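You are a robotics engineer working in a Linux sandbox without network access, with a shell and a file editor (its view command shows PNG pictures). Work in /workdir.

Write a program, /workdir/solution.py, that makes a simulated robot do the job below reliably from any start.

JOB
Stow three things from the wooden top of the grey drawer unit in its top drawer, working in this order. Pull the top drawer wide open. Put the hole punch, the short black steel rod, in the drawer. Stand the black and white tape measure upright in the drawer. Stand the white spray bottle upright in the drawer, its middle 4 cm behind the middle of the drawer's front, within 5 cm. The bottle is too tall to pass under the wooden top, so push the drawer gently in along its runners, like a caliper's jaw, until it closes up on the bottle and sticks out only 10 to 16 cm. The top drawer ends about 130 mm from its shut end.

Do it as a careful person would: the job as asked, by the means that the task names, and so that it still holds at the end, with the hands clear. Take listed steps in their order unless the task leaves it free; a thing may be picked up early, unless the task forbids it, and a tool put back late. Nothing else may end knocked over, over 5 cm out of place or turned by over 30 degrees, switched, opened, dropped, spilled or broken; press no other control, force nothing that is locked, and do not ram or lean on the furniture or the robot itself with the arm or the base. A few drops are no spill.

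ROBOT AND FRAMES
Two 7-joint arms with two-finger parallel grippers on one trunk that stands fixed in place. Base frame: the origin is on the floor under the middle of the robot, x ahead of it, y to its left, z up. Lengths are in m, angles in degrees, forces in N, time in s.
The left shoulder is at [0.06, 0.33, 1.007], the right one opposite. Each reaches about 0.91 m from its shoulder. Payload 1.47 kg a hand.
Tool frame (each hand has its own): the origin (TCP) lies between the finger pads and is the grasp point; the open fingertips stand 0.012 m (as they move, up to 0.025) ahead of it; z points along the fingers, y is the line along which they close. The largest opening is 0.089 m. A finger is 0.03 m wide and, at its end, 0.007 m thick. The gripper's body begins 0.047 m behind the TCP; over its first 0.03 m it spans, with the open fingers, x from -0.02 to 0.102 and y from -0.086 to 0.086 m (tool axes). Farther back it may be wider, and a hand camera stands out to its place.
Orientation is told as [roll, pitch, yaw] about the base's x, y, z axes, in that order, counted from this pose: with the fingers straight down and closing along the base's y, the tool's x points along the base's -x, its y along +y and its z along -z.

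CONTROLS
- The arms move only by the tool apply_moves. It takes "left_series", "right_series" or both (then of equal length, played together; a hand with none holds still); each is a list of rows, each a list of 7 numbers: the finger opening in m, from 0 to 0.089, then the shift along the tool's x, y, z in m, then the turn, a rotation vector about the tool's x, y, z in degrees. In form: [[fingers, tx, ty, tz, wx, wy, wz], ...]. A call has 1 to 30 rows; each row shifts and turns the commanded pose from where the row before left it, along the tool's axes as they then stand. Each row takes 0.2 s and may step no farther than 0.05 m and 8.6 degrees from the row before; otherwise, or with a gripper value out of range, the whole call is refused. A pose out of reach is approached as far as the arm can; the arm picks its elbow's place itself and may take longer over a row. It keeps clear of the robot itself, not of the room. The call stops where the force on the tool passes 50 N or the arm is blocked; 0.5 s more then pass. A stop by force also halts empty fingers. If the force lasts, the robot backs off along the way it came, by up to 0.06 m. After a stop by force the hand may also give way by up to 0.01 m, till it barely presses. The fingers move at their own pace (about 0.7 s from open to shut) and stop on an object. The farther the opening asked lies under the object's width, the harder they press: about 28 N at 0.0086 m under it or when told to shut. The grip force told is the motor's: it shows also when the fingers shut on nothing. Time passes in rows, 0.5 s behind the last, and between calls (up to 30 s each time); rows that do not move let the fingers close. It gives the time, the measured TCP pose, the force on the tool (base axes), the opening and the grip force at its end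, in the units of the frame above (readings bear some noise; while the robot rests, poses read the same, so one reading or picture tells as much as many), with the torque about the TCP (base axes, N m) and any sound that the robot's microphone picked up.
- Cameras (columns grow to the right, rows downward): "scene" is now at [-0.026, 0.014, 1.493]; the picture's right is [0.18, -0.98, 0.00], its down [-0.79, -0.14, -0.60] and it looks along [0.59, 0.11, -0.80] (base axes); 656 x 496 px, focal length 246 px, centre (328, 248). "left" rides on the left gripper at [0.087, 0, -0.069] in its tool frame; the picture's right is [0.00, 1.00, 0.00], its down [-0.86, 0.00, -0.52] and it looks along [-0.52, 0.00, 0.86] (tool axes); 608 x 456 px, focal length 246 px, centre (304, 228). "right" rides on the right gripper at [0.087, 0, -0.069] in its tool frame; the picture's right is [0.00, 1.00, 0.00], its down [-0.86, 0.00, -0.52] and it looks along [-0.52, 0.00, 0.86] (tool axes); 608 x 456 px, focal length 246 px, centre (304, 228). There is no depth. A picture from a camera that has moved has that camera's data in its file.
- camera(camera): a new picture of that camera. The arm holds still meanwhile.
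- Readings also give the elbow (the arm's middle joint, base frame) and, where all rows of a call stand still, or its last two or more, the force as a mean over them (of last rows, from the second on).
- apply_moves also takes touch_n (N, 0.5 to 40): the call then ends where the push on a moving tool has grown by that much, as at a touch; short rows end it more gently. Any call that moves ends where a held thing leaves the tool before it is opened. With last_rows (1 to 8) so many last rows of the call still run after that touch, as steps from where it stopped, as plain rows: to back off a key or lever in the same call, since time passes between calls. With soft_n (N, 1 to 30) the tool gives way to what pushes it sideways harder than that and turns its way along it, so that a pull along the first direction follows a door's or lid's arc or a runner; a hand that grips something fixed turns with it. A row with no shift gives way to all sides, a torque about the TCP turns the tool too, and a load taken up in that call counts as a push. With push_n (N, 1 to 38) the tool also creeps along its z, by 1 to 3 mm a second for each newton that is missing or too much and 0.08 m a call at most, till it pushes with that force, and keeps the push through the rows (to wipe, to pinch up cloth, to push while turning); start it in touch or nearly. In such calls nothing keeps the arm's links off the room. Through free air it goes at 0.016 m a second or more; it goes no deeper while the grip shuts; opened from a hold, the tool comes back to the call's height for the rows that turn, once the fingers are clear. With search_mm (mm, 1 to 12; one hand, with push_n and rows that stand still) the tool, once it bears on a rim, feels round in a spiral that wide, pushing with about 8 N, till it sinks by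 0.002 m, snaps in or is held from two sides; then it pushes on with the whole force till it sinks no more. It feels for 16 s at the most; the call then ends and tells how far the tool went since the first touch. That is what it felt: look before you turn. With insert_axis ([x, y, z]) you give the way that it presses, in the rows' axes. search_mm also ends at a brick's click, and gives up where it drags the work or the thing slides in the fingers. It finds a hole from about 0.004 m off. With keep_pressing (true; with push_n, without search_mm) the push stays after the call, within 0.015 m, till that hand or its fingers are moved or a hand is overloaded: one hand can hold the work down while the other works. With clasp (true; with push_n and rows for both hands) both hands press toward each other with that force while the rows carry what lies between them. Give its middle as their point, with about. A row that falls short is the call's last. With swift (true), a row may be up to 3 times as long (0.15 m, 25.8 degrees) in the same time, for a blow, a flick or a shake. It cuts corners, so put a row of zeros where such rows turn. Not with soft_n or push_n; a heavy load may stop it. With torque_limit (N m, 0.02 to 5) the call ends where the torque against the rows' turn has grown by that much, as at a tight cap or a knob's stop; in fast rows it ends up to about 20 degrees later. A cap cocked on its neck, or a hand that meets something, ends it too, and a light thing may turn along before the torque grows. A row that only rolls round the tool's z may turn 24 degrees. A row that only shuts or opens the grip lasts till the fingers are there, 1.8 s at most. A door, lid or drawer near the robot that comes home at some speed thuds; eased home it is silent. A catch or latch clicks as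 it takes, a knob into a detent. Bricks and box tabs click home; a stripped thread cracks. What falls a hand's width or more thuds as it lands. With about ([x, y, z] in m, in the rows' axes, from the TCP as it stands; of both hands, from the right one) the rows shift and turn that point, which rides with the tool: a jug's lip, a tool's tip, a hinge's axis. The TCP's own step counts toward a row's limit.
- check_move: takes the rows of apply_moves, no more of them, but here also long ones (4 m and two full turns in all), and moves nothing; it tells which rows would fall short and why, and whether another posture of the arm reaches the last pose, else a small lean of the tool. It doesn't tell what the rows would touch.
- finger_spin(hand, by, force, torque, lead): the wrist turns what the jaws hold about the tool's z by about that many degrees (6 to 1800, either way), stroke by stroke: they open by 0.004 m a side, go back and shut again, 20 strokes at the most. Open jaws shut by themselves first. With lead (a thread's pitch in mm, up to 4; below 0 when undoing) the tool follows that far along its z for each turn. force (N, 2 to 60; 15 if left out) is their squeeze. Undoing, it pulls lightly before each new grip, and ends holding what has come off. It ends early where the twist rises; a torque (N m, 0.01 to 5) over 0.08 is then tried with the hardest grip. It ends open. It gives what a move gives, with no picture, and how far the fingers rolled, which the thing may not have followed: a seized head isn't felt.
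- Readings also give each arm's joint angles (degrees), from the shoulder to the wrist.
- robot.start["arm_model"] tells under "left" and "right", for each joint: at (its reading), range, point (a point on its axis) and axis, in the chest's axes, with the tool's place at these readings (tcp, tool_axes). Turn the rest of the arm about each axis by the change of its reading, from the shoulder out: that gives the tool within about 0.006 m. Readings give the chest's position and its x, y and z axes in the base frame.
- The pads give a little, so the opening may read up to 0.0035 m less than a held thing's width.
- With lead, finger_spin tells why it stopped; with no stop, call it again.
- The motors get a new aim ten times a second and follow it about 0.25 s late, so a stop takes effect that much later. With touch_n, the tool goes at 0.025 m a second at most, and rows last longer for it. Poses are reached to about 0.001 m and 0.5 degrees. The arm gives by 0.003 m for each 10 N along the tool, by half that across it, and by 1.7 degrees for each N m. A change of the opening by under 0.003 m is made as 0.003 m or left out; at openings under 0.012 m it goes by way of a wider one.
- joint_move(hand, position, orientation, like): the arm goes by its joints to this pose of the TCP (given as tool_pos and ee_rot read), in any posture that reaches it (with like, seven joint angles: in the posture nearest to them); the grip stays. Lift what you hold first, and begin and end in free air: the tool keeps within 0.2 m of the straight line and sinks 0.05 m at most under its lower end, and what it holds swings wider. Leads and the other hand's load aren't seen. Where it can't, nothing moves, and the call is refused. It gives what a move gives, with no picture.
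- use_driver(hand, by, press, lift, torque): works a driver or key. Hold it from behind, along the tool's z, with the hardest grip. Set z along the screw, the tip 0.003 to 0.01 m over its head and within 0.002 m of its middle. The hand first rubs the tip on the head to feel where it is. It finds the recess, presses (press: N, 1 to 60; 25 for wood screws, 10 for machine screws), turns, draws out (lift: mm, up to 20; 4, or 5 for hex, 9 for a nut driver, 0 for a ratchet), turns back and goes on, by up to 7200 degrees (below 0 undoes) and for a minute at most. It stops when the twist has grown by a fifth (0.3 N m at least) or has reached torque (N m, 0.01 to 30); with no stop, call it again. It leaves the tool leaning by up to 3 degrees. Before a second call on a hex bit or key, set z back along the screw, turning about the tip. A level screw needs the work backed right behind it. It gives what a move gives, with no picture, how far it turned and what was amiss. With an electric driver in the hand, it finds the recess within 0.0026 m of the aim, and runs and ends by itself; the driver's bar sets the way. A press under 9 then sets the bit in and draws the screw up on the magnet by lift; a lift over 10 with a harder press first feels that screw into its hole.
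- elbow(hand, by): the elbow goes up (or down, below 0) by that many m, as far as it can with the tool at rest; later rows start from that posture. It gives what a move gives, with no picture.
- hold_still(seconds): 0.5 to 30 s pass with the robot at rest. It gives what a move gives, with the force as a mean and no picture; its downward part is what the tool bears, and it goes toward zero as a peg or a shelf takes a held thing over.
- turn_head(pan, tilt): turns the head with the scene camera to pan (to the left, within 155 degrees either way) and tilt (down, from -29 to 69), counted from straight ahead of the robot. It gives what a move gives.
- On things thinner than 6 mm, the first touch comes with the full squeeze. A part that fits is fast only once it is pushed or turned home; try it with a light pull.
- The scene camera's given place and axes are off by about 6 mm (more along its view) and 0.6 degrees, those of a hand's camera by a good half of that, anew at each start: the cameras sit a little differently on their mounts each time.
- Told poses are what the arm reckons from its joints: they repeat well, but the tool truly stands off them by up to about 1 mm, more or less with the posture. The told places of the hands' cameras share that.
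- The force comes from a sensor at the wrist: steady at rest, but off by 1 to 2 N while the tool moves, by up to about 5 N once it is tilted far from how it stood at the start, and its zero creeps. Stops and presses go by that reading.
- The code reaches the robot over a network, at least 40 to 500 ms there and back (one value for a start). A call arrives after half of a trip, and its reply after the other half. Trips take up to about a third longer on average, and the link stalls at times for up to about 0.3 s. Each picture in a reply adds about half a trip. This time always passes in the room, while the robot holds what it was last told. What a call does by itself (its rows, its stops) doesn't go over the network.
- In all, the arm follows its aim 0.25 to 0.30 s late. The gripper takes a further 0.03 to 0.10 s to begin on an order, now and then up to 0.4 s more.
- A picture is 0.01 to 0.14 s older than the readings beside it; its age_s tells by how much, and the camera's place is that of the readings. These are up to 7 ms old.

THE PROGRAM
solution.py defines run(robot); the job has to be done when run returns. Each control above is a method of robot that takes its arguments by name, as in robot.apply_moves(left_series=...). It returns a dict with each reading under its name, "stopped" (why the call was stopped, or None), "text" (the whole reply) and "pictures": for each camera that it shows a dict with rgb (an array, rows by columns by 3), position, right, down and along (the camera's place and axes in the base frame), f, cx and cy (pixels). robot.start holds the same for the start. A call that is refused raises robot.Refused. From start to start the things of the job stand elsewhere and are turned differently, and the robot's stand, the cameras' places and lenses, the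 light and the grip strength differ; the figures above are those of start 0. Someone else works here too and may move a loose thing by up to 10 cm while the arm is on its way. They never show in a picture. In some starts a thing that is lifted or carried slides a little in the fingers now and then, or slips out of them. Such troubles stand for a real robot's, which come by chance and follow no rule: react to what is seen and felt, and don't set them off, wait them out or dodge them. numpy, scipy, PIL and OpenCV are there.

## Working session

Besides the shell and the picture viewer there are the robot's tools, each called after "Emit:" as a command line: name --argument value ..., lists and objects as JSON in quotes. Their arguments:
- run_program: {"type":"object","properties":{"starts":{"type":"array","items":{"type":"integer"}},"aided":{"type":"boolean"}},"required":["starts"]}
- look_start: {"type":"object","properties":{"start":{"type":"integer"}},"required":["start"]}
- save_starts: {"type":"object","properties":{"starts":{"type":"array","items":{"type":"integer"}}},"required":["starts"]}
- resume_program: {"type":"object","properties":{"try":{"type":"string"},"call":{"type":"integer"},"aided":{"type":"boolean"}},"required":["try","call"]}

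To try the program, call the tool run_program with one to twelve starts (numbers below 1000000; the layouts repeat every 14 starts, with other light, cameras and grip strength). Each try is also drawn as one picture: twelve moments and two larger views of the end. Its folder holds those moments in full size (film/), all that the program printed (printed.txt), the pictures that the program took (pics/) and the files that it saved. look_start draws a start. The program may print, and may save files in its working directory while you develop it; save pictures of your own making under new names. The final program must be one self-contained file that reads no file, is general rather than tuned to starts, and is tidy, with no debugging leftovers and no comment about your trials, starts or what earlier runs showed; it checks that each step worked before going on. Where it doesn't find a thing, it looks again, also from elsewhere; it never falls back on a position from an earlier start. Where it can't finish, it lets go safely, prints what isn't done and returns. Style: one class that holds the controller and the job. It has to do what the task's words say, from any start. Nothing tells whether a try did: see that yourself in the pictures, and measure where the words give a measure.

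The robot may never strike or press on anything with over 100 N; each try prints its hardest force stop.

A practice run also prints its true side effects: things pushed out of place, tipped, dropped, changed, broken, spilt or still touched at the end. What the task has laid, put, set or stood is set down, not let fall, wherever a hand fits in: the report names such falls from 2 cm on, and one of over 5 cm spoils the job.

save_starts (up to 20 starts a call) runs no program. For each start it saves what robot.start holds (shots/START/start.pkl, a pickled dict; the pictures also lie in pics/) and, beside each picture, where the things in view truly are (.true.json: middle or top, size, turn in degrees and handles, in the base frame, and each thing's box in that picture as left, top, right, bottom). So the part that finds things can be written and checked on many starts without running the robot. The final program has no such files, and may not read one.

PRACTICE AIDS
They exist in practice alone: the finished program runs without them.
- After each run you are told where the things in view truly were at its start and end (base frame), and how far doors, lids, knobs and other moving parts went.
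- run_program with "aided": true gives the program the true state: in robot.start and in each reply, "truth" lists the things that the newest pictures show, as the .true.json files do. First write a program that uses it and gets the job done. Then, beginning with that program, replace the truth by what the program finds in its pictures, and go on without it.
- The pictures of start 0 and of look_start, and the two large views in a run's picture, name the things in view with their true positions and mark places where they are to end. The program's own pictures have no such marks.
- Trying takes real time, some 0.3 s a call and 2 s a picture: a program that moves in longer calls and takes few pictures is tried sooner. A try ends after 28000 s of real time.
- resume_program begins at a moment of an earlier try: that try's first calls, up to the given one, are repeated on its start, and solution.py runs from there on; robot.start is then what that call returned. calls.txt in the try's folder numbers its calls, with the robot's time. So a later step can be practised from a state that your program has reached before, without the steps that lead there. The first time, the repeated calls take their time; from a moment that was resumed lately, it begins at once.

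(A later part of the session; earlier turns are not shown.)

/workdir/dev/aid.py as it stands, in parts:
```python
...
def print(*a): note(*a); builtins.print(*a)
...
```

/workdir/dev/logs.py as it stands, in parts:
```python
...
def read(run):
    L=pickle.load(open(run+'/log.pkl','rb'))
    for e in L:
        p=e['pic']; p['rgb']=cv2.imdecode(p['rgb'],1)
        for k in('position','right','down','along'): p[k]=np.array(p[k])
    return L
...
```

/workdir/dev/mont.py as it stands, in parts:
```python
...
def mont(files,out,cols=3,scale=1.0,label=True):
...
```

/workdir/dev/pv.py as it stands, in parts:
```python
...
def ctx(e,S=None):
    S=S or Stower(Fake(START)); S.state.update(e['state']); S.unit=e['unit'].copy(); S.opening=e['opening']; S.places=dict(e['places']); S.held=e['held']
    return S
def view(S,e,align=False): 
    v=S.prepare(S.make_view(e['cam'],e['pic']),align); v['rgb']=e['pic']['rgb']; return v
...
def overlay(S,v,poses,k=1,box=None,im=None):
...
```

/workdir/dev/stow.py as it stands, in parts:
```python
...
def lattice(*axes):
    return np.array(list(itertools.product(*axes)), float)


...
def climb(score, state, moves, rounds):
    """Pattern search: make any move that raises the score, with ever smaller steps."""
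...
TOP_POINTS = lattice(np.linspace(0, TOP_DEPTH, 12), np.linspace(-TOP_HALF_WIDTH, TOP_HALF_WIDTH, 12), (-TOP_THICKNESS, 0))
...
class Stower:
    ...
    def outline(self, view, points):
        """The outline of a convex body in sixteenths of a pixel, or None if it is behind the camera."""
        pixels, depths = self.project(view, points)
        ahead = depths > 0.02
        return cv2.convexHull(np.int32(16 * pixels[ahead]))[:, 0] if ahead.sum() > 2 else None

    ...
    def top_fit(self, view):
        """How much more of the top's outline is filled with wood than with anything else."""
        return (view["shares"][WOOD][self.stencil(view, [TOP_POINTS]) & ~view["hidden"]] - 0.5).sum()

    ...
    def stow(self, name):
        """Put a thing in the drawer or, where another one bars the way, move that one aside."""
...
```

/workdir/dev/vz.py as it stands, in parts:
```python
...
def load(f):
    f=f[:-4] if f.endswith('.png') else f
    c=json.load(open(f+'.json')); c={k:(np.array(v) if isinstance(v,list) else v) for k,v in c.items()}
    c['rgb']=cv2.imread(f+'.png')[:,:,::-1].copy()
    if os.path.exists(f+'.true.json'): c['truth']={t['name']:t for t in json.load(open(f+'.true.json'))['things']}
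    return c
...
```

```bash
cd /workdir/dev; sed -n 680,913p stow.py; cat aid.py
```

```text
        self.move(hand, [at(-0.06)])
        if not self.feel(hand, at(0.005)):
            raise RuntimeError("the drawer's front is not where it was seen")
        error = self.tool(hand)[0, 3] + self.fingertip(gap) - at(0)[0, 3]
        if self.unit_touched:
            self.note_opening(self.opening - error)
        elif abs(error) < 0.015:
            self.unit = self.unit @ shift(x=error)
        else:
            raise RuntimeError("the fingers met something short of the drawer's front")
        self.move(hand, [at(-self.fingertip(0.035) - 0.002)])
        if not 0.025 < self.set_jaws(hand, 0, soft_n=2) < 0.045:
            raise RuntimeError("the jaws missed the handle")
        self.unit, self.unit_touched = self.unit @ shift(z=self.tool(hand)[2, 3] - HANDLE_LEVEL), True
        start = self.tool(hand)
        for distance, stride in ((0.03, 0.004), (0.12 - self.opening, 0.012)):
            self.glide(hand, [shift(x=-distance) @ start], stride)
            if self.width(hand) < 0.025:
                raise RuntimeError("the handle slipped from the jaws")
        self.note_opening(self.opening + start[0, 3] - self.tool(hand)[0, 3])
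        self.set_jaws(hand, gap)
        self.move(hand, [shift(x=-0.035, z=0.004) @ self.tool(hand)])

    def take_front(self, end):
        """Pinch the upper edge of the drawer's front at a spot from which it can be slid to end."""
        def at(y, roll, lift=0.0):
            return aim((FRONT_FACE + FRONT_THICKNESS / 2 - self.opening, y, FRONT_TOP - 0.008 + lift), 90, 0, roll)

        gap, begin, options = 0.066, self.opening, []
        for hand, y, roll in itertools.product(HANDS, (-0.18, -0.14, -0.08, 0.08, 0.14, 0.18), (0, 180)):
            stages, cost = [at(y, roll, 0.08)], 2 * self.parked(hand)
            for opening in (end, begin):
                self.note_opening(opening)
                stages.insert(1, at(y, roll))
                cost += self.pose_cost(hand, np.array([at(y, roll, 0.08), at(y, roll)]), gap, ("front",)).max()
            options.append((cost, hand, stages))
        for cost, hand, stages in sorted(options, key=lambda option: option[0])[:8]:
            self.park(*(other for other in HANDS if other != hand))
            for path in self.routes(hand, self.tool(hand), stages[0], gap)[:3] if np.isfinite(cost) else []:
                if self.reachable(hand, path + stages[1:]):
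                    self.jaws[hand] = gap
                    self.move(hand, path)
                    self.move(hand, [shift(z=0.045) @ stages[1]])
                    if self.feel(hand, stages[1], 4):
                        raise RuntimeError("the fingers landed on the drawer's front")
                    self.set_jaws(hand, 0.026)
                    self.follow_front(hand)
                    return hand
        raise RuntimeError("the drawer's front is out of reach")

    def follow_front(self, hand):
        if abs(self.width(hand) - 0.03) > 0.003:
            raise RuntimeError("the jaws don't hold the drawer's front")
        self.note_opening(FRONT_FACE + FRONT_THICKNESS / 2 - self.tool(hand)[0, 3])

    def slide_drawer(self, end, stride, newtons):
        """Slide the drawer to this opening; the last stretch is slow and ends at a touch."""
        hand = self.take_front(end)
        near = end + np.clip(self.opening - end, -0.03, 0.03)
        self.glide(hand, [shift(x=self.opening - near) @ self.tool(hand)], stride)
        self.follow_front(hand)
        self.glide(hand, [shift(x=self.opening - end) @ self.tool(hand)], 0.003, touch_n=newtons)
        self.follow_front(hand)
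        self.set_jaws(hand, 0.055)
        self.move(hand, [shift(z=0.08) @ self.tool(hand)])

    def open_drawer(self):
        if self.opening < 0.1:
            self.pull_handle("left" if self.unit[1, 3] > 0.03 else "right")
        self.slide_drawer(self.widest(), 0.012, 12)

    def closed_up(self):
        """The opening at which the top's edge meets the bottle."""
        return self.opening + self.places[BOTTLE][0, 3] + 0.028

    def close_drawer(self):
        self.slide_drawer(self.closed_up(), 0.006, 9)

    # ---- The things ----

    def approach(self, hand, name, grip, width):
        """Come in along the fingers, looking on the way; False if the thing is elsewhere by now."""
        for back, slack in ((0.1, 0.025), (0.05, 0.012)):
            expected = self.grasp_pose(name, grip, width)
            self.inspect(hand, name)
            pose = self.grasp_pose(name, grip, width)
            distance, angle = apart(pose, expected)
            if distance > slack or angle > 15:
                self.move(hand, [expected @ shift(z=-0.1)])
                return False
            self.move(hand, [pose @ shift(z=-back), pose @ shift(z=-0.05)])
        if name == PUNCH:
            self.feel(hand, shift(z=-0.008) @ pose)
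            if abs(self.tool(hand)[2, 3] - pose[2, 3]) > 0.007:
                raise RuntimeError("the fingers met something beside the punch")
            self.move(hand, [shift(z=0.0015) @ self.tool(hand)])
        elif self.feel(hand, pose, 3):
            raise RuntimeError(f"the fingers met the {name}")
        self.inspect(hand, name)
        if norm(self.grasp_pose(name, grip, width)[:2, 3] - pose[:2, 3]) > 0.015:
            raise RuntimeError(f"the {name} is not between the fingers")
        return True

    def pick(self, name, spots):
        """Take hold of a thing and lift it a little; returns the hand, or None if none gets at it."""
        self.set_down.discard(name)
        for _ in range(3):
            plan = self.plan_pick(name, spots)
            if not plan:
                return None
            hand, grip, width, path = plan
            self.jaws[hand] = self.jaw_gap(name, width)
            self.move(hand, path)
            if self.approach(hand, name, grip, width):
                break
        else:
            raise RuntimeError(f"the {name} is never where it was seen")
        self.held = name, inv(self.grasp_pose(name, grip, width)) @ self.places[name]
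        if abs(self.set_jaws(hand, 0) - width) > 0.008:
            raise RuntimeError(f"the jaws missed the {name}")
        del self.places[name]
        self.move(hand, [shift(z=LIFT) @ self.tool(hand)], stride=0.008)
        return hand

    def lower(self, hand, level):
        """Bring the held thing straight down till it meets the face at this level."""
        name, in_hand = self.held
        cover = np.array(THINGS[name]["balls"])
        height = (carry_points(self.tool(hand) @ in_hand, cover[:, :3])[:, 2] - cover[:, 3]).min() - level
        goal = shift(z=-height - 0.015) @ self.tool(hand)
        if height > 0.06:
            self.move(hand, [shift(z=0.055 - height) @ self.tool(hand)], stride=0.02)
        met = self.feel(hand, goal, 2.5)
        if self.width(hand) < 0.005:
            raise RuntimeError(f"the {name} slipped from the jaws")
        if not met:
            raise RuntimeError(f"the {name} met nothing to stand on")
        self.held = name, inv(self.tool(hand)) @ shift(z=goal[2, 3] + 0.015 - self.tool(hand)[2, 3]) @ self.tool(hand) @ in_hand

    def release(self, hand):
        """Open the jaws a little and back away from whatever is between them."""
        if self.held:
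            name, in_hand = self.held
            pose = self.tool(hand) @ in_hand
            self.places[name], self.held = shift(z=self.level_under(pose) - pose[2, 3]) @ pose, None
        self.set_jaws(hand, min(OPEN, self.width(hand) + 0.018))
        back = self.tool(hand) @ shift(z=-0.06)
        self.move(hand, [back, shift(z=0.04) @ back], stride=0.015)

    def transfer(self, name, spots):
        """Take a thing to one of the spots; False if no hand gets at it."""
        hand, level = self.pick(name, spots), self.level_under(spots[0][0])
        if not hand:
            return False
        if self.check_load(hand) > 0.015:
            raise RuntimeError(f"the {name} slid in the jaws")
        way = self.carry_way(hand, self.tool(hand), self.held, self.width(hand), spots)
        if not way:
            raise RuntimeError(f"there is no clear way for the {name}")
        path, (_, low, over, _) = way
        self.move(hand, path, stride=0.025, swing=6)
        self.lower(hand, level)
        if apart(low, over)[0] > 0.01:
            raised = shift(z=0.02) @ self.tool(hand)
            self.move(hand, [raised, shift(*(over - low)[:3, 3]) @ raised], stride=0.015)
            self.lower(hand, level)
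        self.release(hand)
        return True

    def stow(self, name):
        """Put a thing in the drawer or, where another one bars the way, move that one aside."""
        if name not in self.places:
            raise RuntimeError(f"the {name} is nowhere to be seen")
        if self.transfer(name, self.spots_in_drawer(name)):
            self.set_down.add(name)
            return
        level = self.level_under(self.places[name])
        others = [other for other, pose in self.places.items() if other != name and self.level_under(pose) == level]
        for other in sorted(others, key=lambda other: apart(self.places[other], self.places[name])[0] - 0.1 * (other == BOTTLE)):
            if self.transfer(other, self.spots_in_drawer(other) if level else self.spots_aside(name)):
                return
        raise RuntimeError(f"no hand gets at the {name}")

    def stowed(self, name):
        pose = self.places.get(name)
        if name not in self.set_down or pose is None or self.level_under(pose) != FLOOR_LEVEL:
            return False
        if name == BOTTLE:
            behind = pose[0, 3] - self.inner_face()
            return pose[2, 2] > 0.98 and abs(pose[0, 0]) < 0.3 and behind < 0.058 and abs(pose[1, 3]) < 0.04
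        return name == PUNCH or pose[2, 2] > 0.98

    # ---- The job ----

    def steps_left(self):
        """What is still to do, in order, as (words, action)."""
        steps = [(f"stow the {name}", lambda name=name: self.stow(name)) for name in THINGS if not self.stowed(name)]
        if steps and self.opening < self.widest() - 0.03:
            steps.insert(0, ("pull the drawer wide open", self.open_drawer))
        if steps or self.opening > self.closed_up() + 0.008:
            steps.append(("push the drawer up to the bottle", self.close_drawer))
        return steps

    def let_go(self):
        """Set down what is held, and free the hands."""
        for hand in HANDS:
            if self.parked(hand):
                continue
            if self.held and self.width(hand) > 0.005:
                try:
                    self.lower(hand, self.level_under(self.tool(hand) @ self.held[1]))
                except RuntimeError as trouble:
                    print(f"Trouble: {trouble}.")
            self.release(hand)

    def work(self):
        self.find_unit()
        for _ in range(16):
            try:
                self.park(*HANDS)
                self.survey()
                steps = self.steps_left()
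                if not steps:
                    print("The job is done.")
                    return
                steps[0][1]()
            except RuntimeError as trouble:
                print(f"Trouble: {trouble}.")
                self.let_go()
        print("Not done:", "; ".join(words for words, _ in self.steps_left()))


def run(robot):
    Stower(robot).work()


import time,pickle,builtins,traceback
LOG=[]; OUT=open('log.txt','w')
def note(*a): builtins.print(*a,file=OUT,flush=True)
def print(*a): note(*a); builtins.print(*a)
class Logged(Stower):
    seen={}
    def truth(self): return {t['name']:t for t in self.state.get('truth',[])}
    def true_pose(self,t):
        n=t['name']; c=t['centre']
        if n==PUNCH: P=shift(c[0],c[1],c[2]-0.006)@turn('z',t['yaw']-90)
        elif n==TAPE: P=shift(c[0],c[1],c[2]-0.0335)@turn('z',t['yaw'])
        else: P=shift(c[0],c[1],c[2]-0.135)@turn('z',t['yaw'])@shift(0.0035)
        return inv(self.unit)@P
    tag='?'
    def call(self,control,**a):
        r=super().call(control,**a)
        if control=='apply_moves':
            h='left' if 'left_series' in a else 'right'; T=self.tool(h); tw=self.posture(h,T)
            note('  %5.1f %s n%d'%(r['t'],h[0],len(a[h+'_series'])),{k:v for k,v in a.items() if 'series' not in k} or '',np.round(T[:3,3],4).tolist(),'F',r[h+'_force'],'w',r[h+'_gripper_width'],'q',[int(q) for q in r[h+'_joint angles']],'st %.1f'%tw[3],(r['stopped'] or '').replace('the force on the tool changed by as much as was asked','TOUCH').split(';')[0][:100],*[l for l in r['text'].split('\n') if l.startswith('heard')])
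        if control=='joint_move': note('  JM',a['hand'],r['t'],r[a['hand']+'_joint angles'],r['stopped'])
        if control=='camera':
            c=a['camera']
            LOG.append(dict(tag=self.tag,cam=c,n=len(LOG),pic={k:(cv2.imencode('.png',v)[1] if k=='rgb' else v) for k,v in r['pictures'][c].items()},truth=self.truth(),unit=self.unit.copy(),opening=self.opening,held=self.held,places=dict(self.places),state={k:v for k,v in self.state.items() if k not in('pictures','truth','text')}))
        for n,t in self.truth().items():
            if n in THINGS and self.opening>0.33 and abs(self.truth().get('top drawer',{'now':self.opening})['now']-self.opening)<0.004:
                o=self.seen.get(n); now=(*t['centre'],t['yaw'],t['tilt'])
                if o and not(self.held and self.held[0]==n) and (norm(np.subtract(o[:3],now[:3]))>0.004 or abs((o[3]-now[3]+180)%360-180)>6 or abs(o[4]-now[4])>4): note('MOVED',r['t'],n,o,'->',now)
                self.seen[n]=now
        return r
    def reachable(self,hand,path):
        r=self.robot.check_move(**{f"{hand}_series": self.rows(hand, path, 1.0, 180)})
        if 'fall short' in r['text']: note('   CHECK',len(path),r['text'][:150])
        return 'fall short' not in r['text']
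    def plan_pick(self,name,spots):
        t=time.process_time(); p=super().plan_pick(name,spots)
        if not p: note('PLAN',name,None,'cpu %.1f'%(time.process_time()-t)); return p
        G=self.grasp_pose(name,p[1],p[2])
        note('PLAN',name,p[0],'z',np.round(G[:3,2],2).tolist(),'x',np.round(G[:3,0],2).tolist(),np.round(p[1][:3,3],3).tolist(),p[2],'cpu %.1f'%(time.process_time()-t))
        return p
class Aided(Logged):
    def find_unit(self):
        hd=self.truth()['top drawer']['handles'][0]; self.unit=shift(hd[0]-0.004,hd[1],0.895)
        for n,t in self.truth().items():
            if n in THINGS: self.places[n]=self.true_pose(t)
    def update(self,cams,tag):
        self.tag=tag
        for c in cams:
            self.call('camera',camera=c)
            for n,t in self.truth().items():
                if n in THINGS and not (self.held and self.held[0]==n):
                    if n!=PUNCH and t['tilt']>8: note('LYING',t); raise SystemError('lying')
                    self.places[n]=self.true_pose(t)
        note(tag,len(LOG)-1,'open %.4f'%self.opening,[(n[:5],t['centre'],t.get('yaw'),t.get('tilt')) for n,t in self.truth().items() if n in THINGS])
    def survey(self): self.update(('left','right','scene'),'SURVEY')
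    def inspect(self,hand,name): self.update((hand,),'INSPECT')
    def check_load(self,hand):
        self.update((hand,),'LOAD'); n,ih=self.held
        if n not in self.truth(): return 0
        d=inv(self.tool(hand)@ih)@self.true_pose(self.truth()[n]); note('SLID',n,np.round(d[:3,3]*1000).tolist(),self.truth()[n]['tilt'])
        return norm(d[:3,3])
def run(robot):
    try: Aided(robot).work()
    except Exception: print(traceback.format_exc()[-600:])
    finally: pickle.dump(LOG,open('log.pkl','wb'))
```

```bash
cd /workdir/dev; for f in logs.py fake.py pv.py v1.py s2.py s3.py mont.py; do echo "## $f"; cat $f; done; ls /workdir /workdir/runs /workdir/shots/0
```

```text
## logs.py
import pickle,glob,cv2,numpy as np,sys
from numpy.linalg import inv,norm
from stow import *
def read(run):
    L=pickle.load(open(run+'/log.pkl','rb'))
    for e in L:
        p=e['pic']; p['rgb']=cv2.imdecode(p['rgb'],1)
        for k in('position','right','down','along'): p[k]=np.array(p[k])
    return L
def tool(state,hand):
    roll,pitch,yaw=state[f"{hand}_ee_rot"]
    return shift(*state[f"{hand}_tool_pos"])@turn("z",yaw)@turn("y",pitch)@turn("x",roll)@aim((0,0,0))
def true_pose(t):
    n=t['name']; c=t['centre']
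    if n==PUNCH: return shift(c[0],c[1],c[2]-0.006)@turn('z',t['yaw']-90)
    if n==TAPE: return shift(c[0],c[1],c[2]-0.0335)@turn('z',t['yaw'])
    return shift(c[0],c[1],c[2]-0.135)@turn('z',t['yaw'])@shift(0.0035)
## fake.py
from logs import *
import stow
class Fake:
    def __init__(s,start): s.start=start
    def check_move(s,**k): return {'text':'every row is in reach'}
def at(run,idx=-1):
    L=pickle.load(open(run+'/log.pkl','rb')); e=L[idx]
    st=pickle.load(open('../shots/0/start.pkl','rb')); S=Stower(Fake(st)); S.state.update(e['state']); S.unit=e['unit']; S.opening=e['opening']; S.places=dict(e['places'])
    return S
## pv.py
from fake import *
from mont import mont
START=pickle.load(open('../shots/0/start.pkl','rb'))
def ctx(e,S=None):
    S=S or Stower(Fake(START)); S.state.update(e['state']); S.unit=e['unit'].copy(); S.opening=e['opening']; S.places=dict(e['places']); S.held=e['held']
    return S
def view(S,e,align=False): 
    v=S.prepare(S.make_view(e['cam'],e['pic']),align); v['rgb']=e['pic']['rgb']; return v
def classes(v):
    sh=v['shares']; im=sh[WOOD][...,None]*[80,160,200]+sh[WHITE][...,None]*[230,230,230]+sh[ORANGE][...,None]*[0,0,255]
    im[v['hidden']]=im[v['hidden']]*0.5+[100,30,0]
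    return im.astype(np.uint8)
def overlay(S,v,poses,k=1,box=None,im=None):
    im=(v['rgb'][:,:,::-1] if im is None else im).copy()
    x0,y0,x1,y1=box or (0,0,im.shape[1],im.shape[0])
    im=cv2.resize(im[y0:y1,x0:x1],None,fx=k,fy=k,interpolation=cv2.INTER_CUBIC)
    def poly(pts,col):
        o=S.outline(v,pts)
        if o is not None: cv2.polylines(im,[np.int32(((o/16+0.5-[x0,y0])*k-0.5)*16)],True,col,1,cv2.LINE_AA,4)
    poly(TOP_POINTS,(255,0,0))
    for n,P in poses.items():
        for paint,pts in THINGS[n]['parts']: poly(carry_points(P,pts),{ORANGE:(255,255,0),WHITE:(0,200,0),BLACK:(255,0,255)}.get(paint,(128,128,0)))
    return im
def truths(S,e): return {n:inv(S.unit)@true_pose(t) for n,t in e['truth'].items() if n in THINGS}
## v1.py
from pv import *
L=read('../runs/010_start13'); print([(e['n'],e['tag'][0]+e['cam'][0]) for e in L])
ims=[]
for i in map(int,sys.argv[1:]):
    e=L[i]; S=ctx(e); v=view(S,e,e['tag']=='SURVEY'); print(v['offset'])
    ims+=[overlay(S,v,truths(S,e)),classes(v)]
mont(ims,'/tmp/a.png',4,1,False)
## s2.py
from pv import *
import collections
D=collections.defaultdict(list)
for run in sorted(glob.glob('../runs/010_*'))+sorted(glob.glob('../runs/009_*')):
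    S=None
    for e in read(run):
        if e['tag']=='LOAD' or e['opening']<0.3: continue
        S=ctx(e,S); v=view(S,e,e['tag']=='SURVEY'); T=truths(S,e); red,blue,l=v['tones']
        drawer=S.stencil(v,[lattice(np.linspace(S.inner_face()+0.05,-0.0,12),np.linspace(-0.2,0.2,14),(FLOOR_LEVEL,))]); top=S.stencil(v,[TOP_POINTS])
        ok=~v['hidden']; wood=top&ok&(red-blue>0.42)&(red<0.36)
        allb=S.stencil(v,[carry_points(P,p) for n,P in T.items() for _,p in THINGS[n]['parts']],4)
        if wood.sum()<500: continue
        ref=np.median(l[wood]); kind='far ' if e['tag']=='SURVEY' else 'near'
        if e['cam']=='scene': kind='scen'
        def add(k,m):
            if m.sum()>8: D[k,kind].append(np.percentile(l[m]-ref,[10,50,90]).tolist()+[np.median(S.wood_tones[e['cam']][0]-red[m]+blue[m]-S.wood_tones[e['cam']][1])])
        er=lambda m,k=3: cv2.erode(m.astype(np.uint8),np.ones((k,k)))>0
        add('floor',drawer&~top&ok&~allb); add('wood',er(top,9)&ok&~allb)
        bot=S.stencil(v,[carry_points(T[BOTTLE],p) for _,p in THINGS[BOTTLE]['parts']],2) if BOTTLE in T else ~ok
        for n,P in T.items():
            w='top' if P[2,3]>-0.05 else 'drw'; parts=THINGS[n]['parts']; st=lambda i,g=0:S.stencil(v,[carry_points(P,parts[j][1]) for j in i],g)
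            if n==PUNCH: add('punch'+w,er(st([0]))&ok&~bot)
            if n==TAPE:
                side=1+int((inv(P)@[*v['eye'],1])[1]>0)
                add('tape'+w,er(st([0]))&~st([side],1)&ok&~bot); add('disc'+w,er(st([side]))&~st([side+2])&ok&~bot)
            if n==BOTTLE: add('bottle'+w,er(st([1,2,5]))&ok&~st([3,4,6,7],1))
for k in sorted(D):
    a=np.array(D[k]); print('%-10s %s n%3d'%(*k,len(a)),' p10 %5.2f(%5.2f..%5.2f) p50 %5.2f(%5.2f..%5.2f) p90 %5.2f(%5.2f..%5.2f) neutral %5.2f(%5.2f..%5.2f)'%tuple(x for j in range(4) for x in (np.median(a[:,j]),*np.percentile(a[:,j],[3,97]))))
## s3.py
from pv import *
V=[]
for run in sorted(glob.glob('../runs/010_*'))+sorted(glob.glob('../runs/009_*')):
    for e in read(run)[3:6]:
        S=ctx(e); V.append((S,view(S,e,True)))
import stow
for D,W,T in [(0.59,0.305,0.03),(0.60,0.305,0.03),(0.61,0.305,0.03),(0.62,0.305,0.03),(0.60,0.30,0.03),(0.60,0.31,0.03),(0.60,0.305,0.025),(0.60,0.305,0.02),(0.60,0.30,0.025)]:
    stow.TOP_POINTS=lattice((0,D),(-W,W),(-T,0)); tot=0; off=[]
    for S,v in V:
        moves=[lambda o,s,a=a:o+2*s*a for a in np.eye(2)]
        b,o=climb(lambda o:S.top_fit({**v,'offset':o}),v['offset'],moves,2); tot+=b; off.append(o)
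    off=np.array(off).reshape(-1,3,2)
    print(D,W,T,round(tot/len(V),1),off.mean(0).round(1).tolist(),off.std(0).round(1).tolist())
## mont.py
import sys,cv2,numpy as np
def mont(files,out,cols=3,scale=1.0,label=True):
    ims=[cv2.imread(f) if isinstance(f,str) else f for f in files]
    H=max(i.shape[0] for i in ims);W=max(i.shape[1] for i in ims)
    ims=[cv2.copyMakeBorder(i,0,H-i.shape[0],0,W-i.shape[1],0) for i in ims]
    if label:
        for i,f in zip(ims,files):
            if isinstance(f,str): cv2.putText(i,f.split('/')[-1][:-4],(3,14),0,0.5,(0,255,255),1)
    while len(ims)%cols: ims.append(np.zeros_like(ims[0]))
    m=np.vstack([np.hstack(ims[i:i+cols]) for i in range(0,len(ims),cols)])
    if scale!=1: m=cv2.resize(m,None,fx=scale,fy=scale,interpolation=cv2.INTER_AREA if scale<1 else cv2.INTER_CUBIC)
    cv2.imwrite(out,m)
if __name__=='__main__':
    mont(sys.argv[4:],sys.argv[1],int(sys.argv[2]),float(sys.argv[3]))
/workdir:
dev
pics
runs
shots
solution.py
start0

/workdir/runs:
002_start12
003_start0
004_start0
005_start0
006_start0
007_start10
007_start13
008_start0
009_start1
009_start2
009_start3
009_start4
009_start5
009_start6
009_start7
010_start10
010_start11
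010_start12
010_start13
010_start2
010_start3
010_start8
010_start9

/workdir/shots/0:
pics
start.pkl
```

```bash
cd /workdir/dev; python3 v1.py 3 4 5 7
```

```text
[(0, 'Sl'), (1, 'Sr'), (2, 'Ss'), (3, 'Sl'), (4, 'Sr'), (5, 'Ss'), (6, 'Ir'), (7, 'Ir'), (8, 'Ir'), (9, 'Lr'), (10, 'Lr'), (11, 'Sl'), (12, 'Sr'), (13, 'Ss'), (14, 'Ir'), (15, 'Ir'), (16, 'Ir'), (17, 'Lr'), (18, 'Lr'), (19, 'Sl'), (20, 'Sr'), (21, 'Ss'), (22, 'Il'), (23, 'Il'), (24, 'Il'), (25, 'Ll'), (26, 'Ll'), (27, 'Ll'), (28, 'Sl'), (29, 'Sr'), (30, 'Ss'), (31, 'Sl'), (32, 'Sr'), (33, 'Ss')]
[3.5 0.5]
[-2.5  2.5]
[-4. -6.]
[0. 0.]
```

View /tmp/a.png

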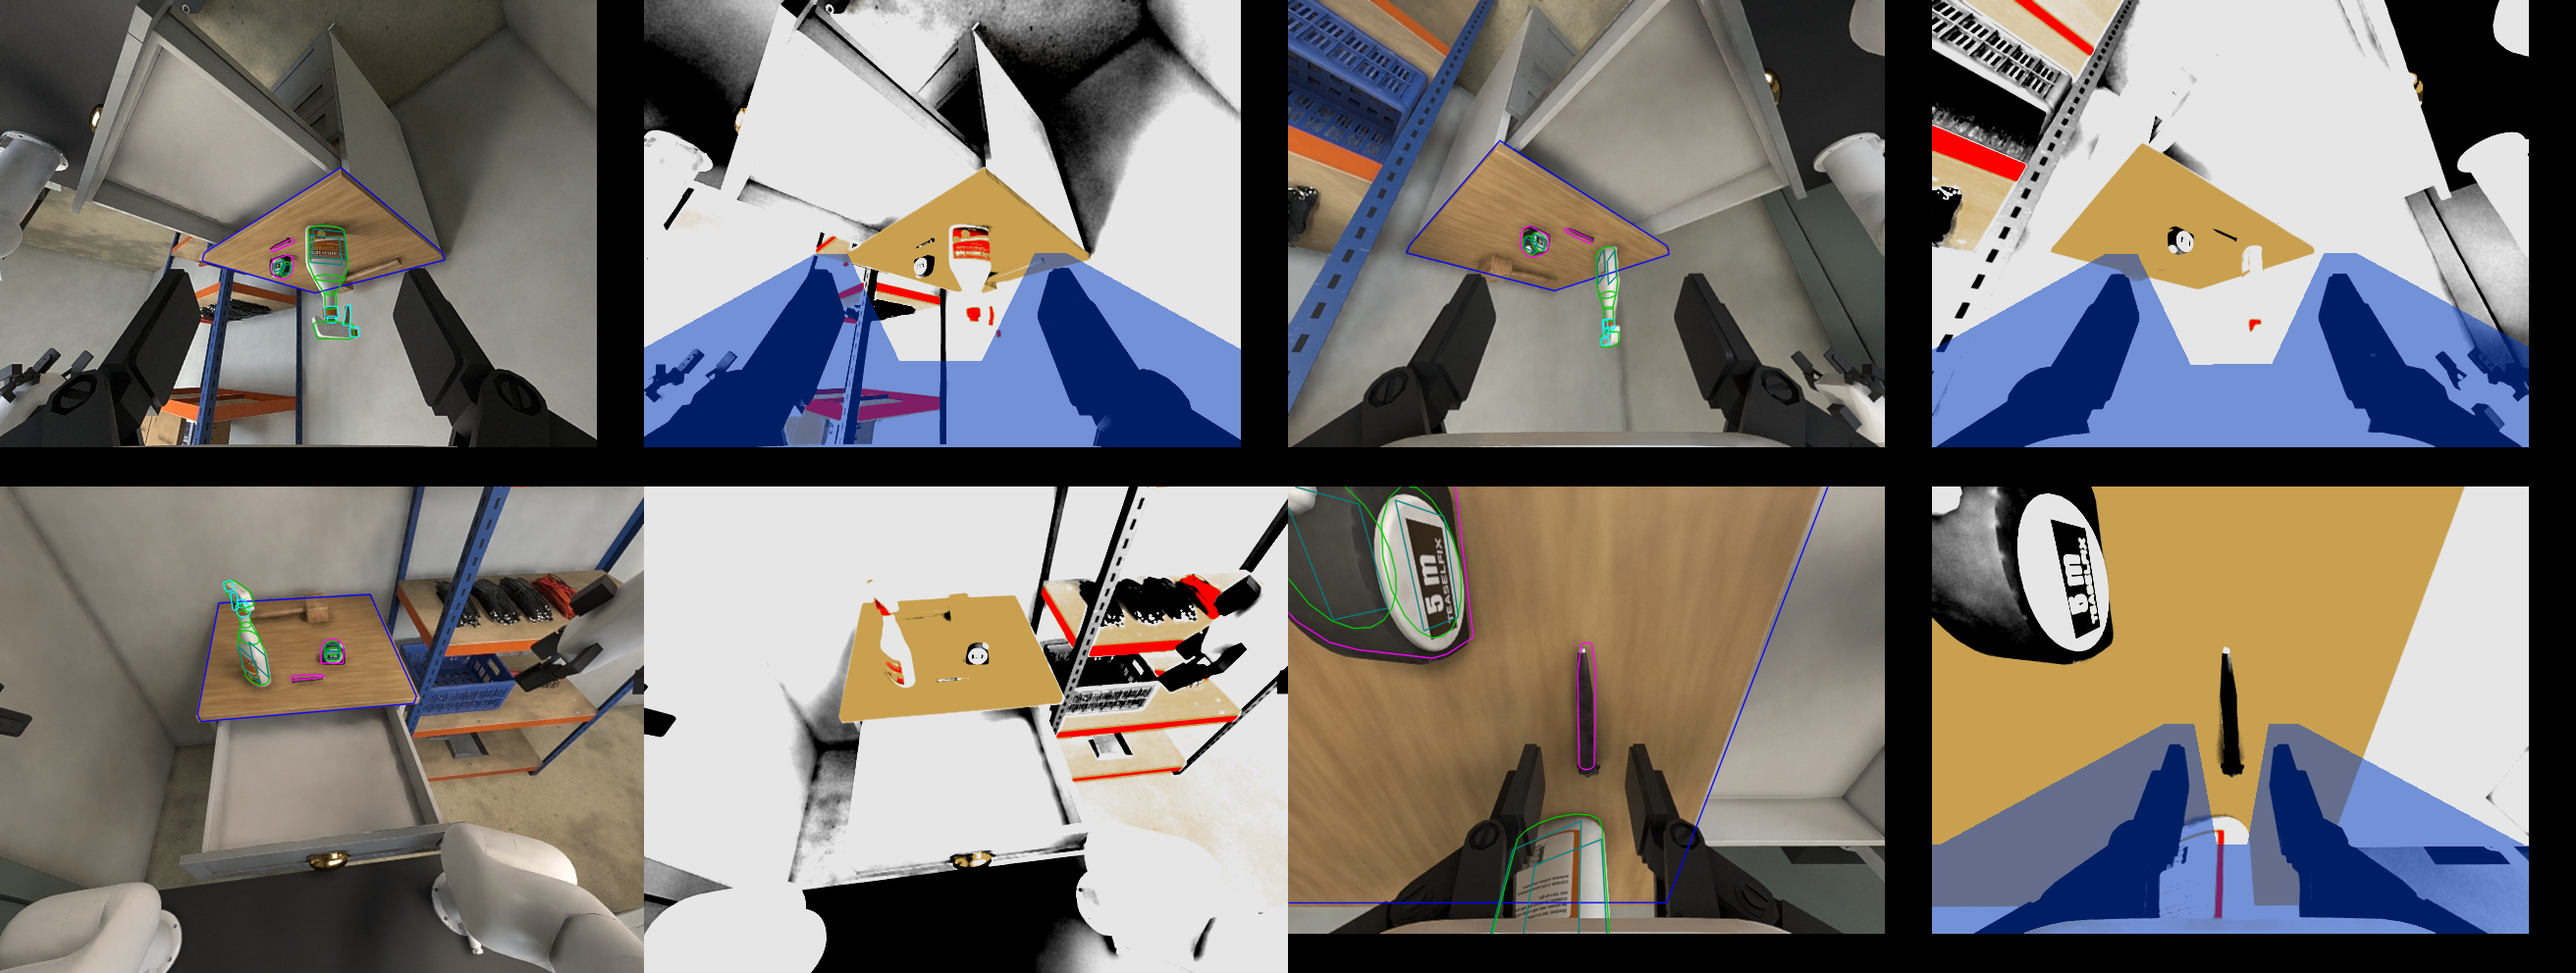

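```bash
cd /workdir; cat shots/0/pics/000_scene.true.json | python3 -c "
import json,sys
d=json.load(sys.stdin)
for t in (d if isinstance(d,list) else d.get('things',d)): print(t)
"; cd dev; cat > v2.py <<'E'
from pv import *
ims=[]
for run,i in [('010_start13',3),('010_start13',4),('010_start9',3),('010_start9',4)]:
    e=read('../runs/'+run)[i]; S=ctx(e); v=view(S,e,False)
    o=S.outline(v,TOP_POINTS)//16; x0,y0=o.min(0)-15; 
    im=overlay(S,v,{},3,(x0,y0,x0+310,y0+190)); ims.append(im)
mont(ims,'/tmp/a.png',2,1,False)
E
python3 v2.py
```

```text
{'name': 'top drawer', 'centre': [0.775, -0.05, 0.779], 'handles': [[0.544, -0.05, 0.795]], 'moves': 'slides', 'axis': [-1.0, 0.0, 0.0], 'now': 0.0, 'shut_open': [0.0, 0.475], 'box': [296, 219, 466, 261]}
{'name': 'hole punch', 'centre': [0.648, -0.053, 0.901], 'size': [0.017, 0.015, 0.095], 'yaw': 180.0, 'tilt': 88, 'foot_top_z': [0.889, 0.913], 'box': [369, 198, 396, 204]}
{'name': 'tape measure', 'centre': [0.794, -0.032, 0.928], 'size': [0.072, 0.032, 0.067], 'yaw': 16.0, 'tilt': 1, 'foot_top_z': [0.895, 0.962], 'box': [373, 159, 387, 183]}
{'name': 'spray bottle', 'centre': [0.674, 0.178, 1.03], 'size': [0.111, 0.058, 0.27], 'yaw': 98.0, 'tilt': 0, 'foot_top_z': [0.895, 1.165], 'box': [303, 114, 337, 195]}
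{'name': 'spray bottle trigger', 'centre': [0.68, 0.142, 1.12], 'handles': [[0.68, 0.135, 1.115]], 'moves': 'turns', 'axis': [0.99, 0.14, 0.0], 'pivot': [0.679, 0.146, 1.143], 'now': -0.0, 'shut_open': [0.0, 20.0], 'box': [328, 126, 333, 140]}
```

View /tmp/a.png

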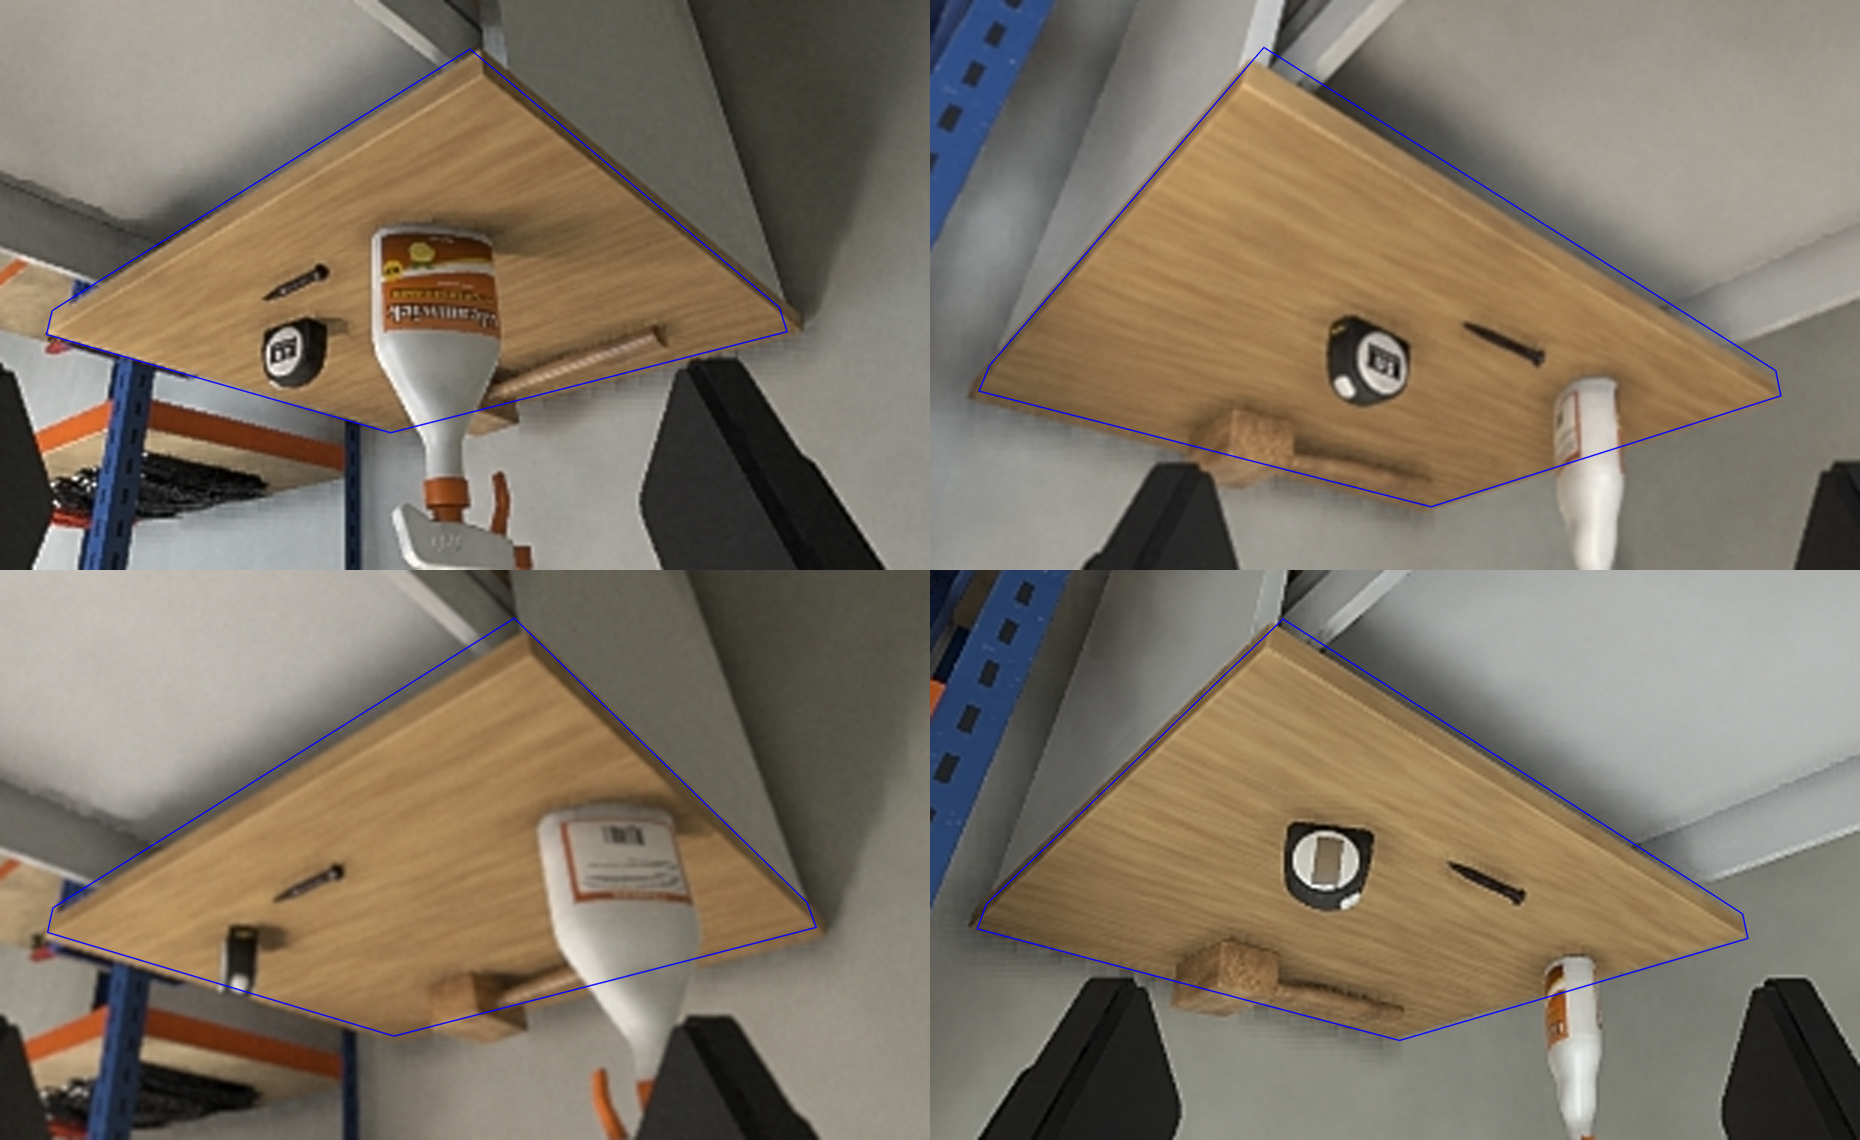

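```bash
cd /workdir/dev; cat > s4.py <<'E'
from pv import *
import stow
V=[]
for run in sorted(glob.glob('../runs/010_*'))+sorted(glob.glob('../runs/009_*')):
    L=read(run); sv=[e for e in L if e['tag']=='SURVEY' and e['opening']>0.05]
    for e in sv[-3:]+[e for e in L if e['tag']=='INSPECT'][::3][:3]:
        S=ctx(e); V.append((S,view(S,e,False)))
    print(run,S.unit[:3,3].round(4))
def sc(p):
    x0,x1,W,T,z0,ox,oy=p
    stow.TOP_POINTS=lattice(np.linspace(x0,x1,8),np.linspace(-W,W,8),(z0-T,z0))
    return sum(S.top_fit({**v,'offset':np.array([ox,oy])}) for S,v in V)/len(V)
steps=[0.004,0.004,0.004,0.004,0.002,0.5,0.5]
mv=[lambda p,s,i=i:p+np.eye(7)[i]*s*steps[i] for i in range(7)]
print(climb(sc,np.array([0,0.6,0.305,0.022,0,0,0.]),mv,3))
print(climb(sc,np.array([0,0.6,0.305,0.022,0,0,0.]),mv[:4],3))
E
time python3 s4.py
```

```text
../runs/010_start10 [ 0.5388 -0.05    0.8949]
../runs/010_start11 [ 0.4884 -0.05    0.8949]
../runs/010_start12 [ 0.4889 -0.05    0.8952]
../runs/010_start13 [ 0.5386 -0.05    0.8948]
../runs/010_start2 [0.5385 0.     0.8954]
../runs/010_start3 [ 0.4885 -0.05    0.895 ]
../runs/010_start8 [ 0.5381 -0.1     0.8939]
../runs/010_start9 [0.5388 0.     0.8947]
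../runs/009_start1 [ 0.4888 -0.05    0.8949]
../runs/009_start2 [0.5386 0.     0.8952]
../runs/009_start3 [ 0.4886 -0.05    0.895 ]
../runs/009_start4 [0.5388 0.     0.8957]
../runs/009_start5 [ 0.4887 -0.05    0.8951]
../runs/009_start6 [ 0.5386 -0.05    0.8948]
../runs/009_start7 [ 0.5385 -0.05    0.8947]
(np.float32(27236.855), array([ 4.000e-03,  6.100e-01,  3.090e-01,  2.000e-02, -2.500e-04,
       -3.125e-01, -5.625e-01]))
(np.float32(27222.484), array([0.004 , 0.6095, 0.309 , 0.0215, 0.    , 0.    , 0.    ]))
real	0m11.937s
user	0m10.380s
sys	0m1.756s
```

View /workdir/start0/pics/000_scene.png

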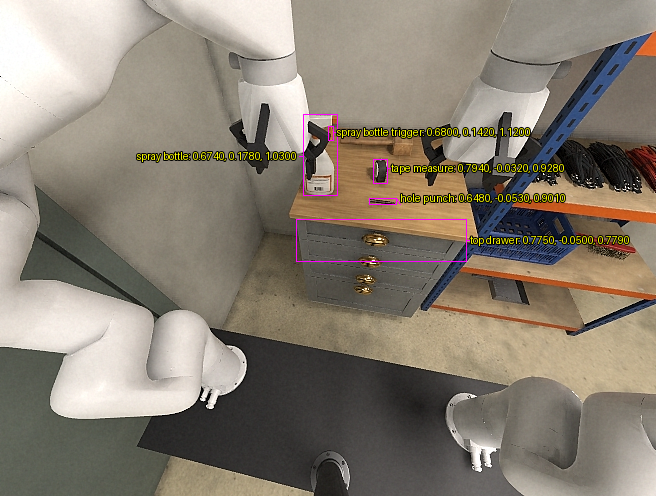

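```bash
cd /workdir; ls runs/010_start13 start0 start0/pics; tail -22 runs/010_start13/log.txt | cut -c1-230; tail -12 runs/010_start9/log.txt | cut -c1-230
```

```text
runs/010_start13:
calls.txt
film
film.png
log.pkl
log.txt
pics
printed.txt
solution.py

start0:
pics

start0/pics:
000_left.json
000_left.png
000_right.json
000_right.png
000_scene.json
000_scene.png
  203.3 r n2  [-0.3501, 0.1392, 0.0086] F [-0.4, 0.2, -0.1] w 0.0655 q [29, -2, 43, 129, 1, 51, -18] st 0.0 
  205.9 r n10 {'touch_n': 4} [-0.35, 0.1406, -0.0382] F [-0.2, -0.1, -0.1] w 0.0655 q [29, 5, 43, 132, -5, 44, -13] st 0.0 
  207.9 r n2  [-0.3504, 0.1405, -0.0378] F [-0.6, 0.2, -0.1] w 0.03 q [29, 4, 43, 132, -4, 44, -13] st 0.0 
  214.6 r n30  [-0.1732, 0.1405, -0.038] F [-6.1, -1.2, 2.1] w 0.03 q [23, 20, 33, 113, -14, 50, -26] st 0.0 
MOVED 214.6 hole punch (0.45, 0.082, 0.766, -168.0, 88) -> (0.627, 0.082, 0.766, -168.0, 88)
MOVED 214.6 tape measure (0.359, 0.08, 0.794, -75.0, 1) -> (0.535, 0.08, 0.794, -75.0, 1)
MOVED 214.6 spray bottle (0.241, -0.058, 0.895, 90.0, 0) -> (0.417, -0.058, 0.895, 90.0, 0)
  217.2 r n10  [-0.1137, 0.1407, -0.0381] F [-5.7, -0.3, 1.2] w 0.03 q [22, 27, 30, 103, -16, 54, -30] st 0.0 
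MOVED 217.2 hole punch (0.627, 0.082, 0.766, -168.0, 88) -> (0.686, 0.082, 0.766, -168.0, 88)
MOVED 217.2 tape measure (0.535, 0.08, 0.794, -75.0, 1) -> (0.595, 0.08, 0.794, -75.0, 1)
MOVED 217.2 spray bottle (0.417, -0.058, 0.895, 90.0, 0) -> (0.477, -0.058, 0.895, 90.0, 0)
  220.1 r n11 {'touch_n': 9} [-0.0806, 0.1408, -0.0381] F [-5.6, -0.3, 1.2] w 0.03 q [22, 31, 29, 97, -17, 56, -32] st 0.0 
MOVED 220.1 hole punch (0.686, 0.082, 0.766, -168.0, 88) -> (0.719, 0.082, 0.766, -168.0, 88)
MOVED 220.1 tape measure (0.595, 0.08, 0.794, -75.0, 1) -> (0.628, 0.08, 0.794, -75.0, 1)
MOVED 220.1 spray bottle (0.477, -0.058, 0.895, 90.0, 0) -> (0.51, -0.058, 0.895, 90.0, 0)
  221.7 r n2  [-0.0806, 0.1408, -0.0381] F [-0.6, 0.0, -0.3] w 0.0547 q [22, 30, 29, 97, -17, 56, -32] st 0.0 
  223.0 r n3  [-0.0775, 0.1398, 0.0421] F [-0.8, -0.2, -0.6] w 0.0547 q [21, 25, 31, 92, -14, 66, -34] st 0.0 
  229.8 r n30  [-0.2274, -0.1829, 0.254] F [-0.6, 0.1, -0.1] w 0.088 q [-9, -35, 7, 118, 22, 104, 65] st 0.0 
  232.5 r n10  [-0.24, -0.3295, 0.3059] F [-1.0, -0.7, -0.3] w 0.088 q [-34, -47, -3, 122, 25, 99, 104] st 0.0 
  JM right 234.0 [-2.4, -52.0, -16.5, 123.4, 10.9, 92.6, 122.4] None
SURVEY 33 open 0.1256 [('tape ', [0.628, 0.08, 0.794], -75.0, 1), ('spray', [0.51, -0.058, 0.895], 90.0, 0)]
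The job is done.
MOVED 209.3 spray bottle (0.416, 0.005, 0.895, -91.0, 0) -> (0.475, 0.005, 0.895, -91.0, 0)
  212.3 l n12 {'touch_n': 9} [-0.0852, -0.1393, -0.0368] F [-4.5, 3.4, 1.2] w 0.03 q [29, 37, 26, 87, -18, 60, -29] st 0.0 
MOVED 212.3 hole punch (0.679, -0.131, 0.766, 162.0, 88) -> (0.712, -0.131, 0.766, 162.0, 88)
MOVED 212.3 tape measure (0.678, 0.13, 0.794, -165.0, 1) -> (0.711, 0.13, 0.794, -165.0, 1)
MOVED 212.3 spray bottle (0.475, 0.005, 0.895, -91.0, 0) -> (0.509, 0.005, 0.895, -91.0, 0)
  214.1 l n2  [-0.0853, -0.1393, -0.0368] F [0.3, 0.2, 0.1] w 0.0548 q [29, 37, 26, 87, -18, 60, -29] st 0.0 
  215.3 l n3  [-0.0819, -0.1395, 0.0438] F [0.2, 0.5, 0.0] w 0.0548 q [29, 32, 28, 81, -15, 70, -31] st 0.0 
  222.2 l n30  [-0.2253, 0.2181, 0.2546] F [0.0, -0.1, 0.0] w 0.088 q [0, -34, 4, 118, 21, 102, 70] st 0.0 
  224.8 l n10  [-0.2375, 0.381, 0.3059] F [0.2, 0.1, 0.0] w 0.088 q [-26, -47, -6, 122, 22, 97, 107] st 0.0 
  JM left 226.1 [-2.2, -52.1, -16.6, 123.5, 10.8, 92.4, 122.4] None
SURVEY 33 open 0.1302 [('spray', [0.509, 0.005, 0.895], -91.0, 0)]
The job is done.
```

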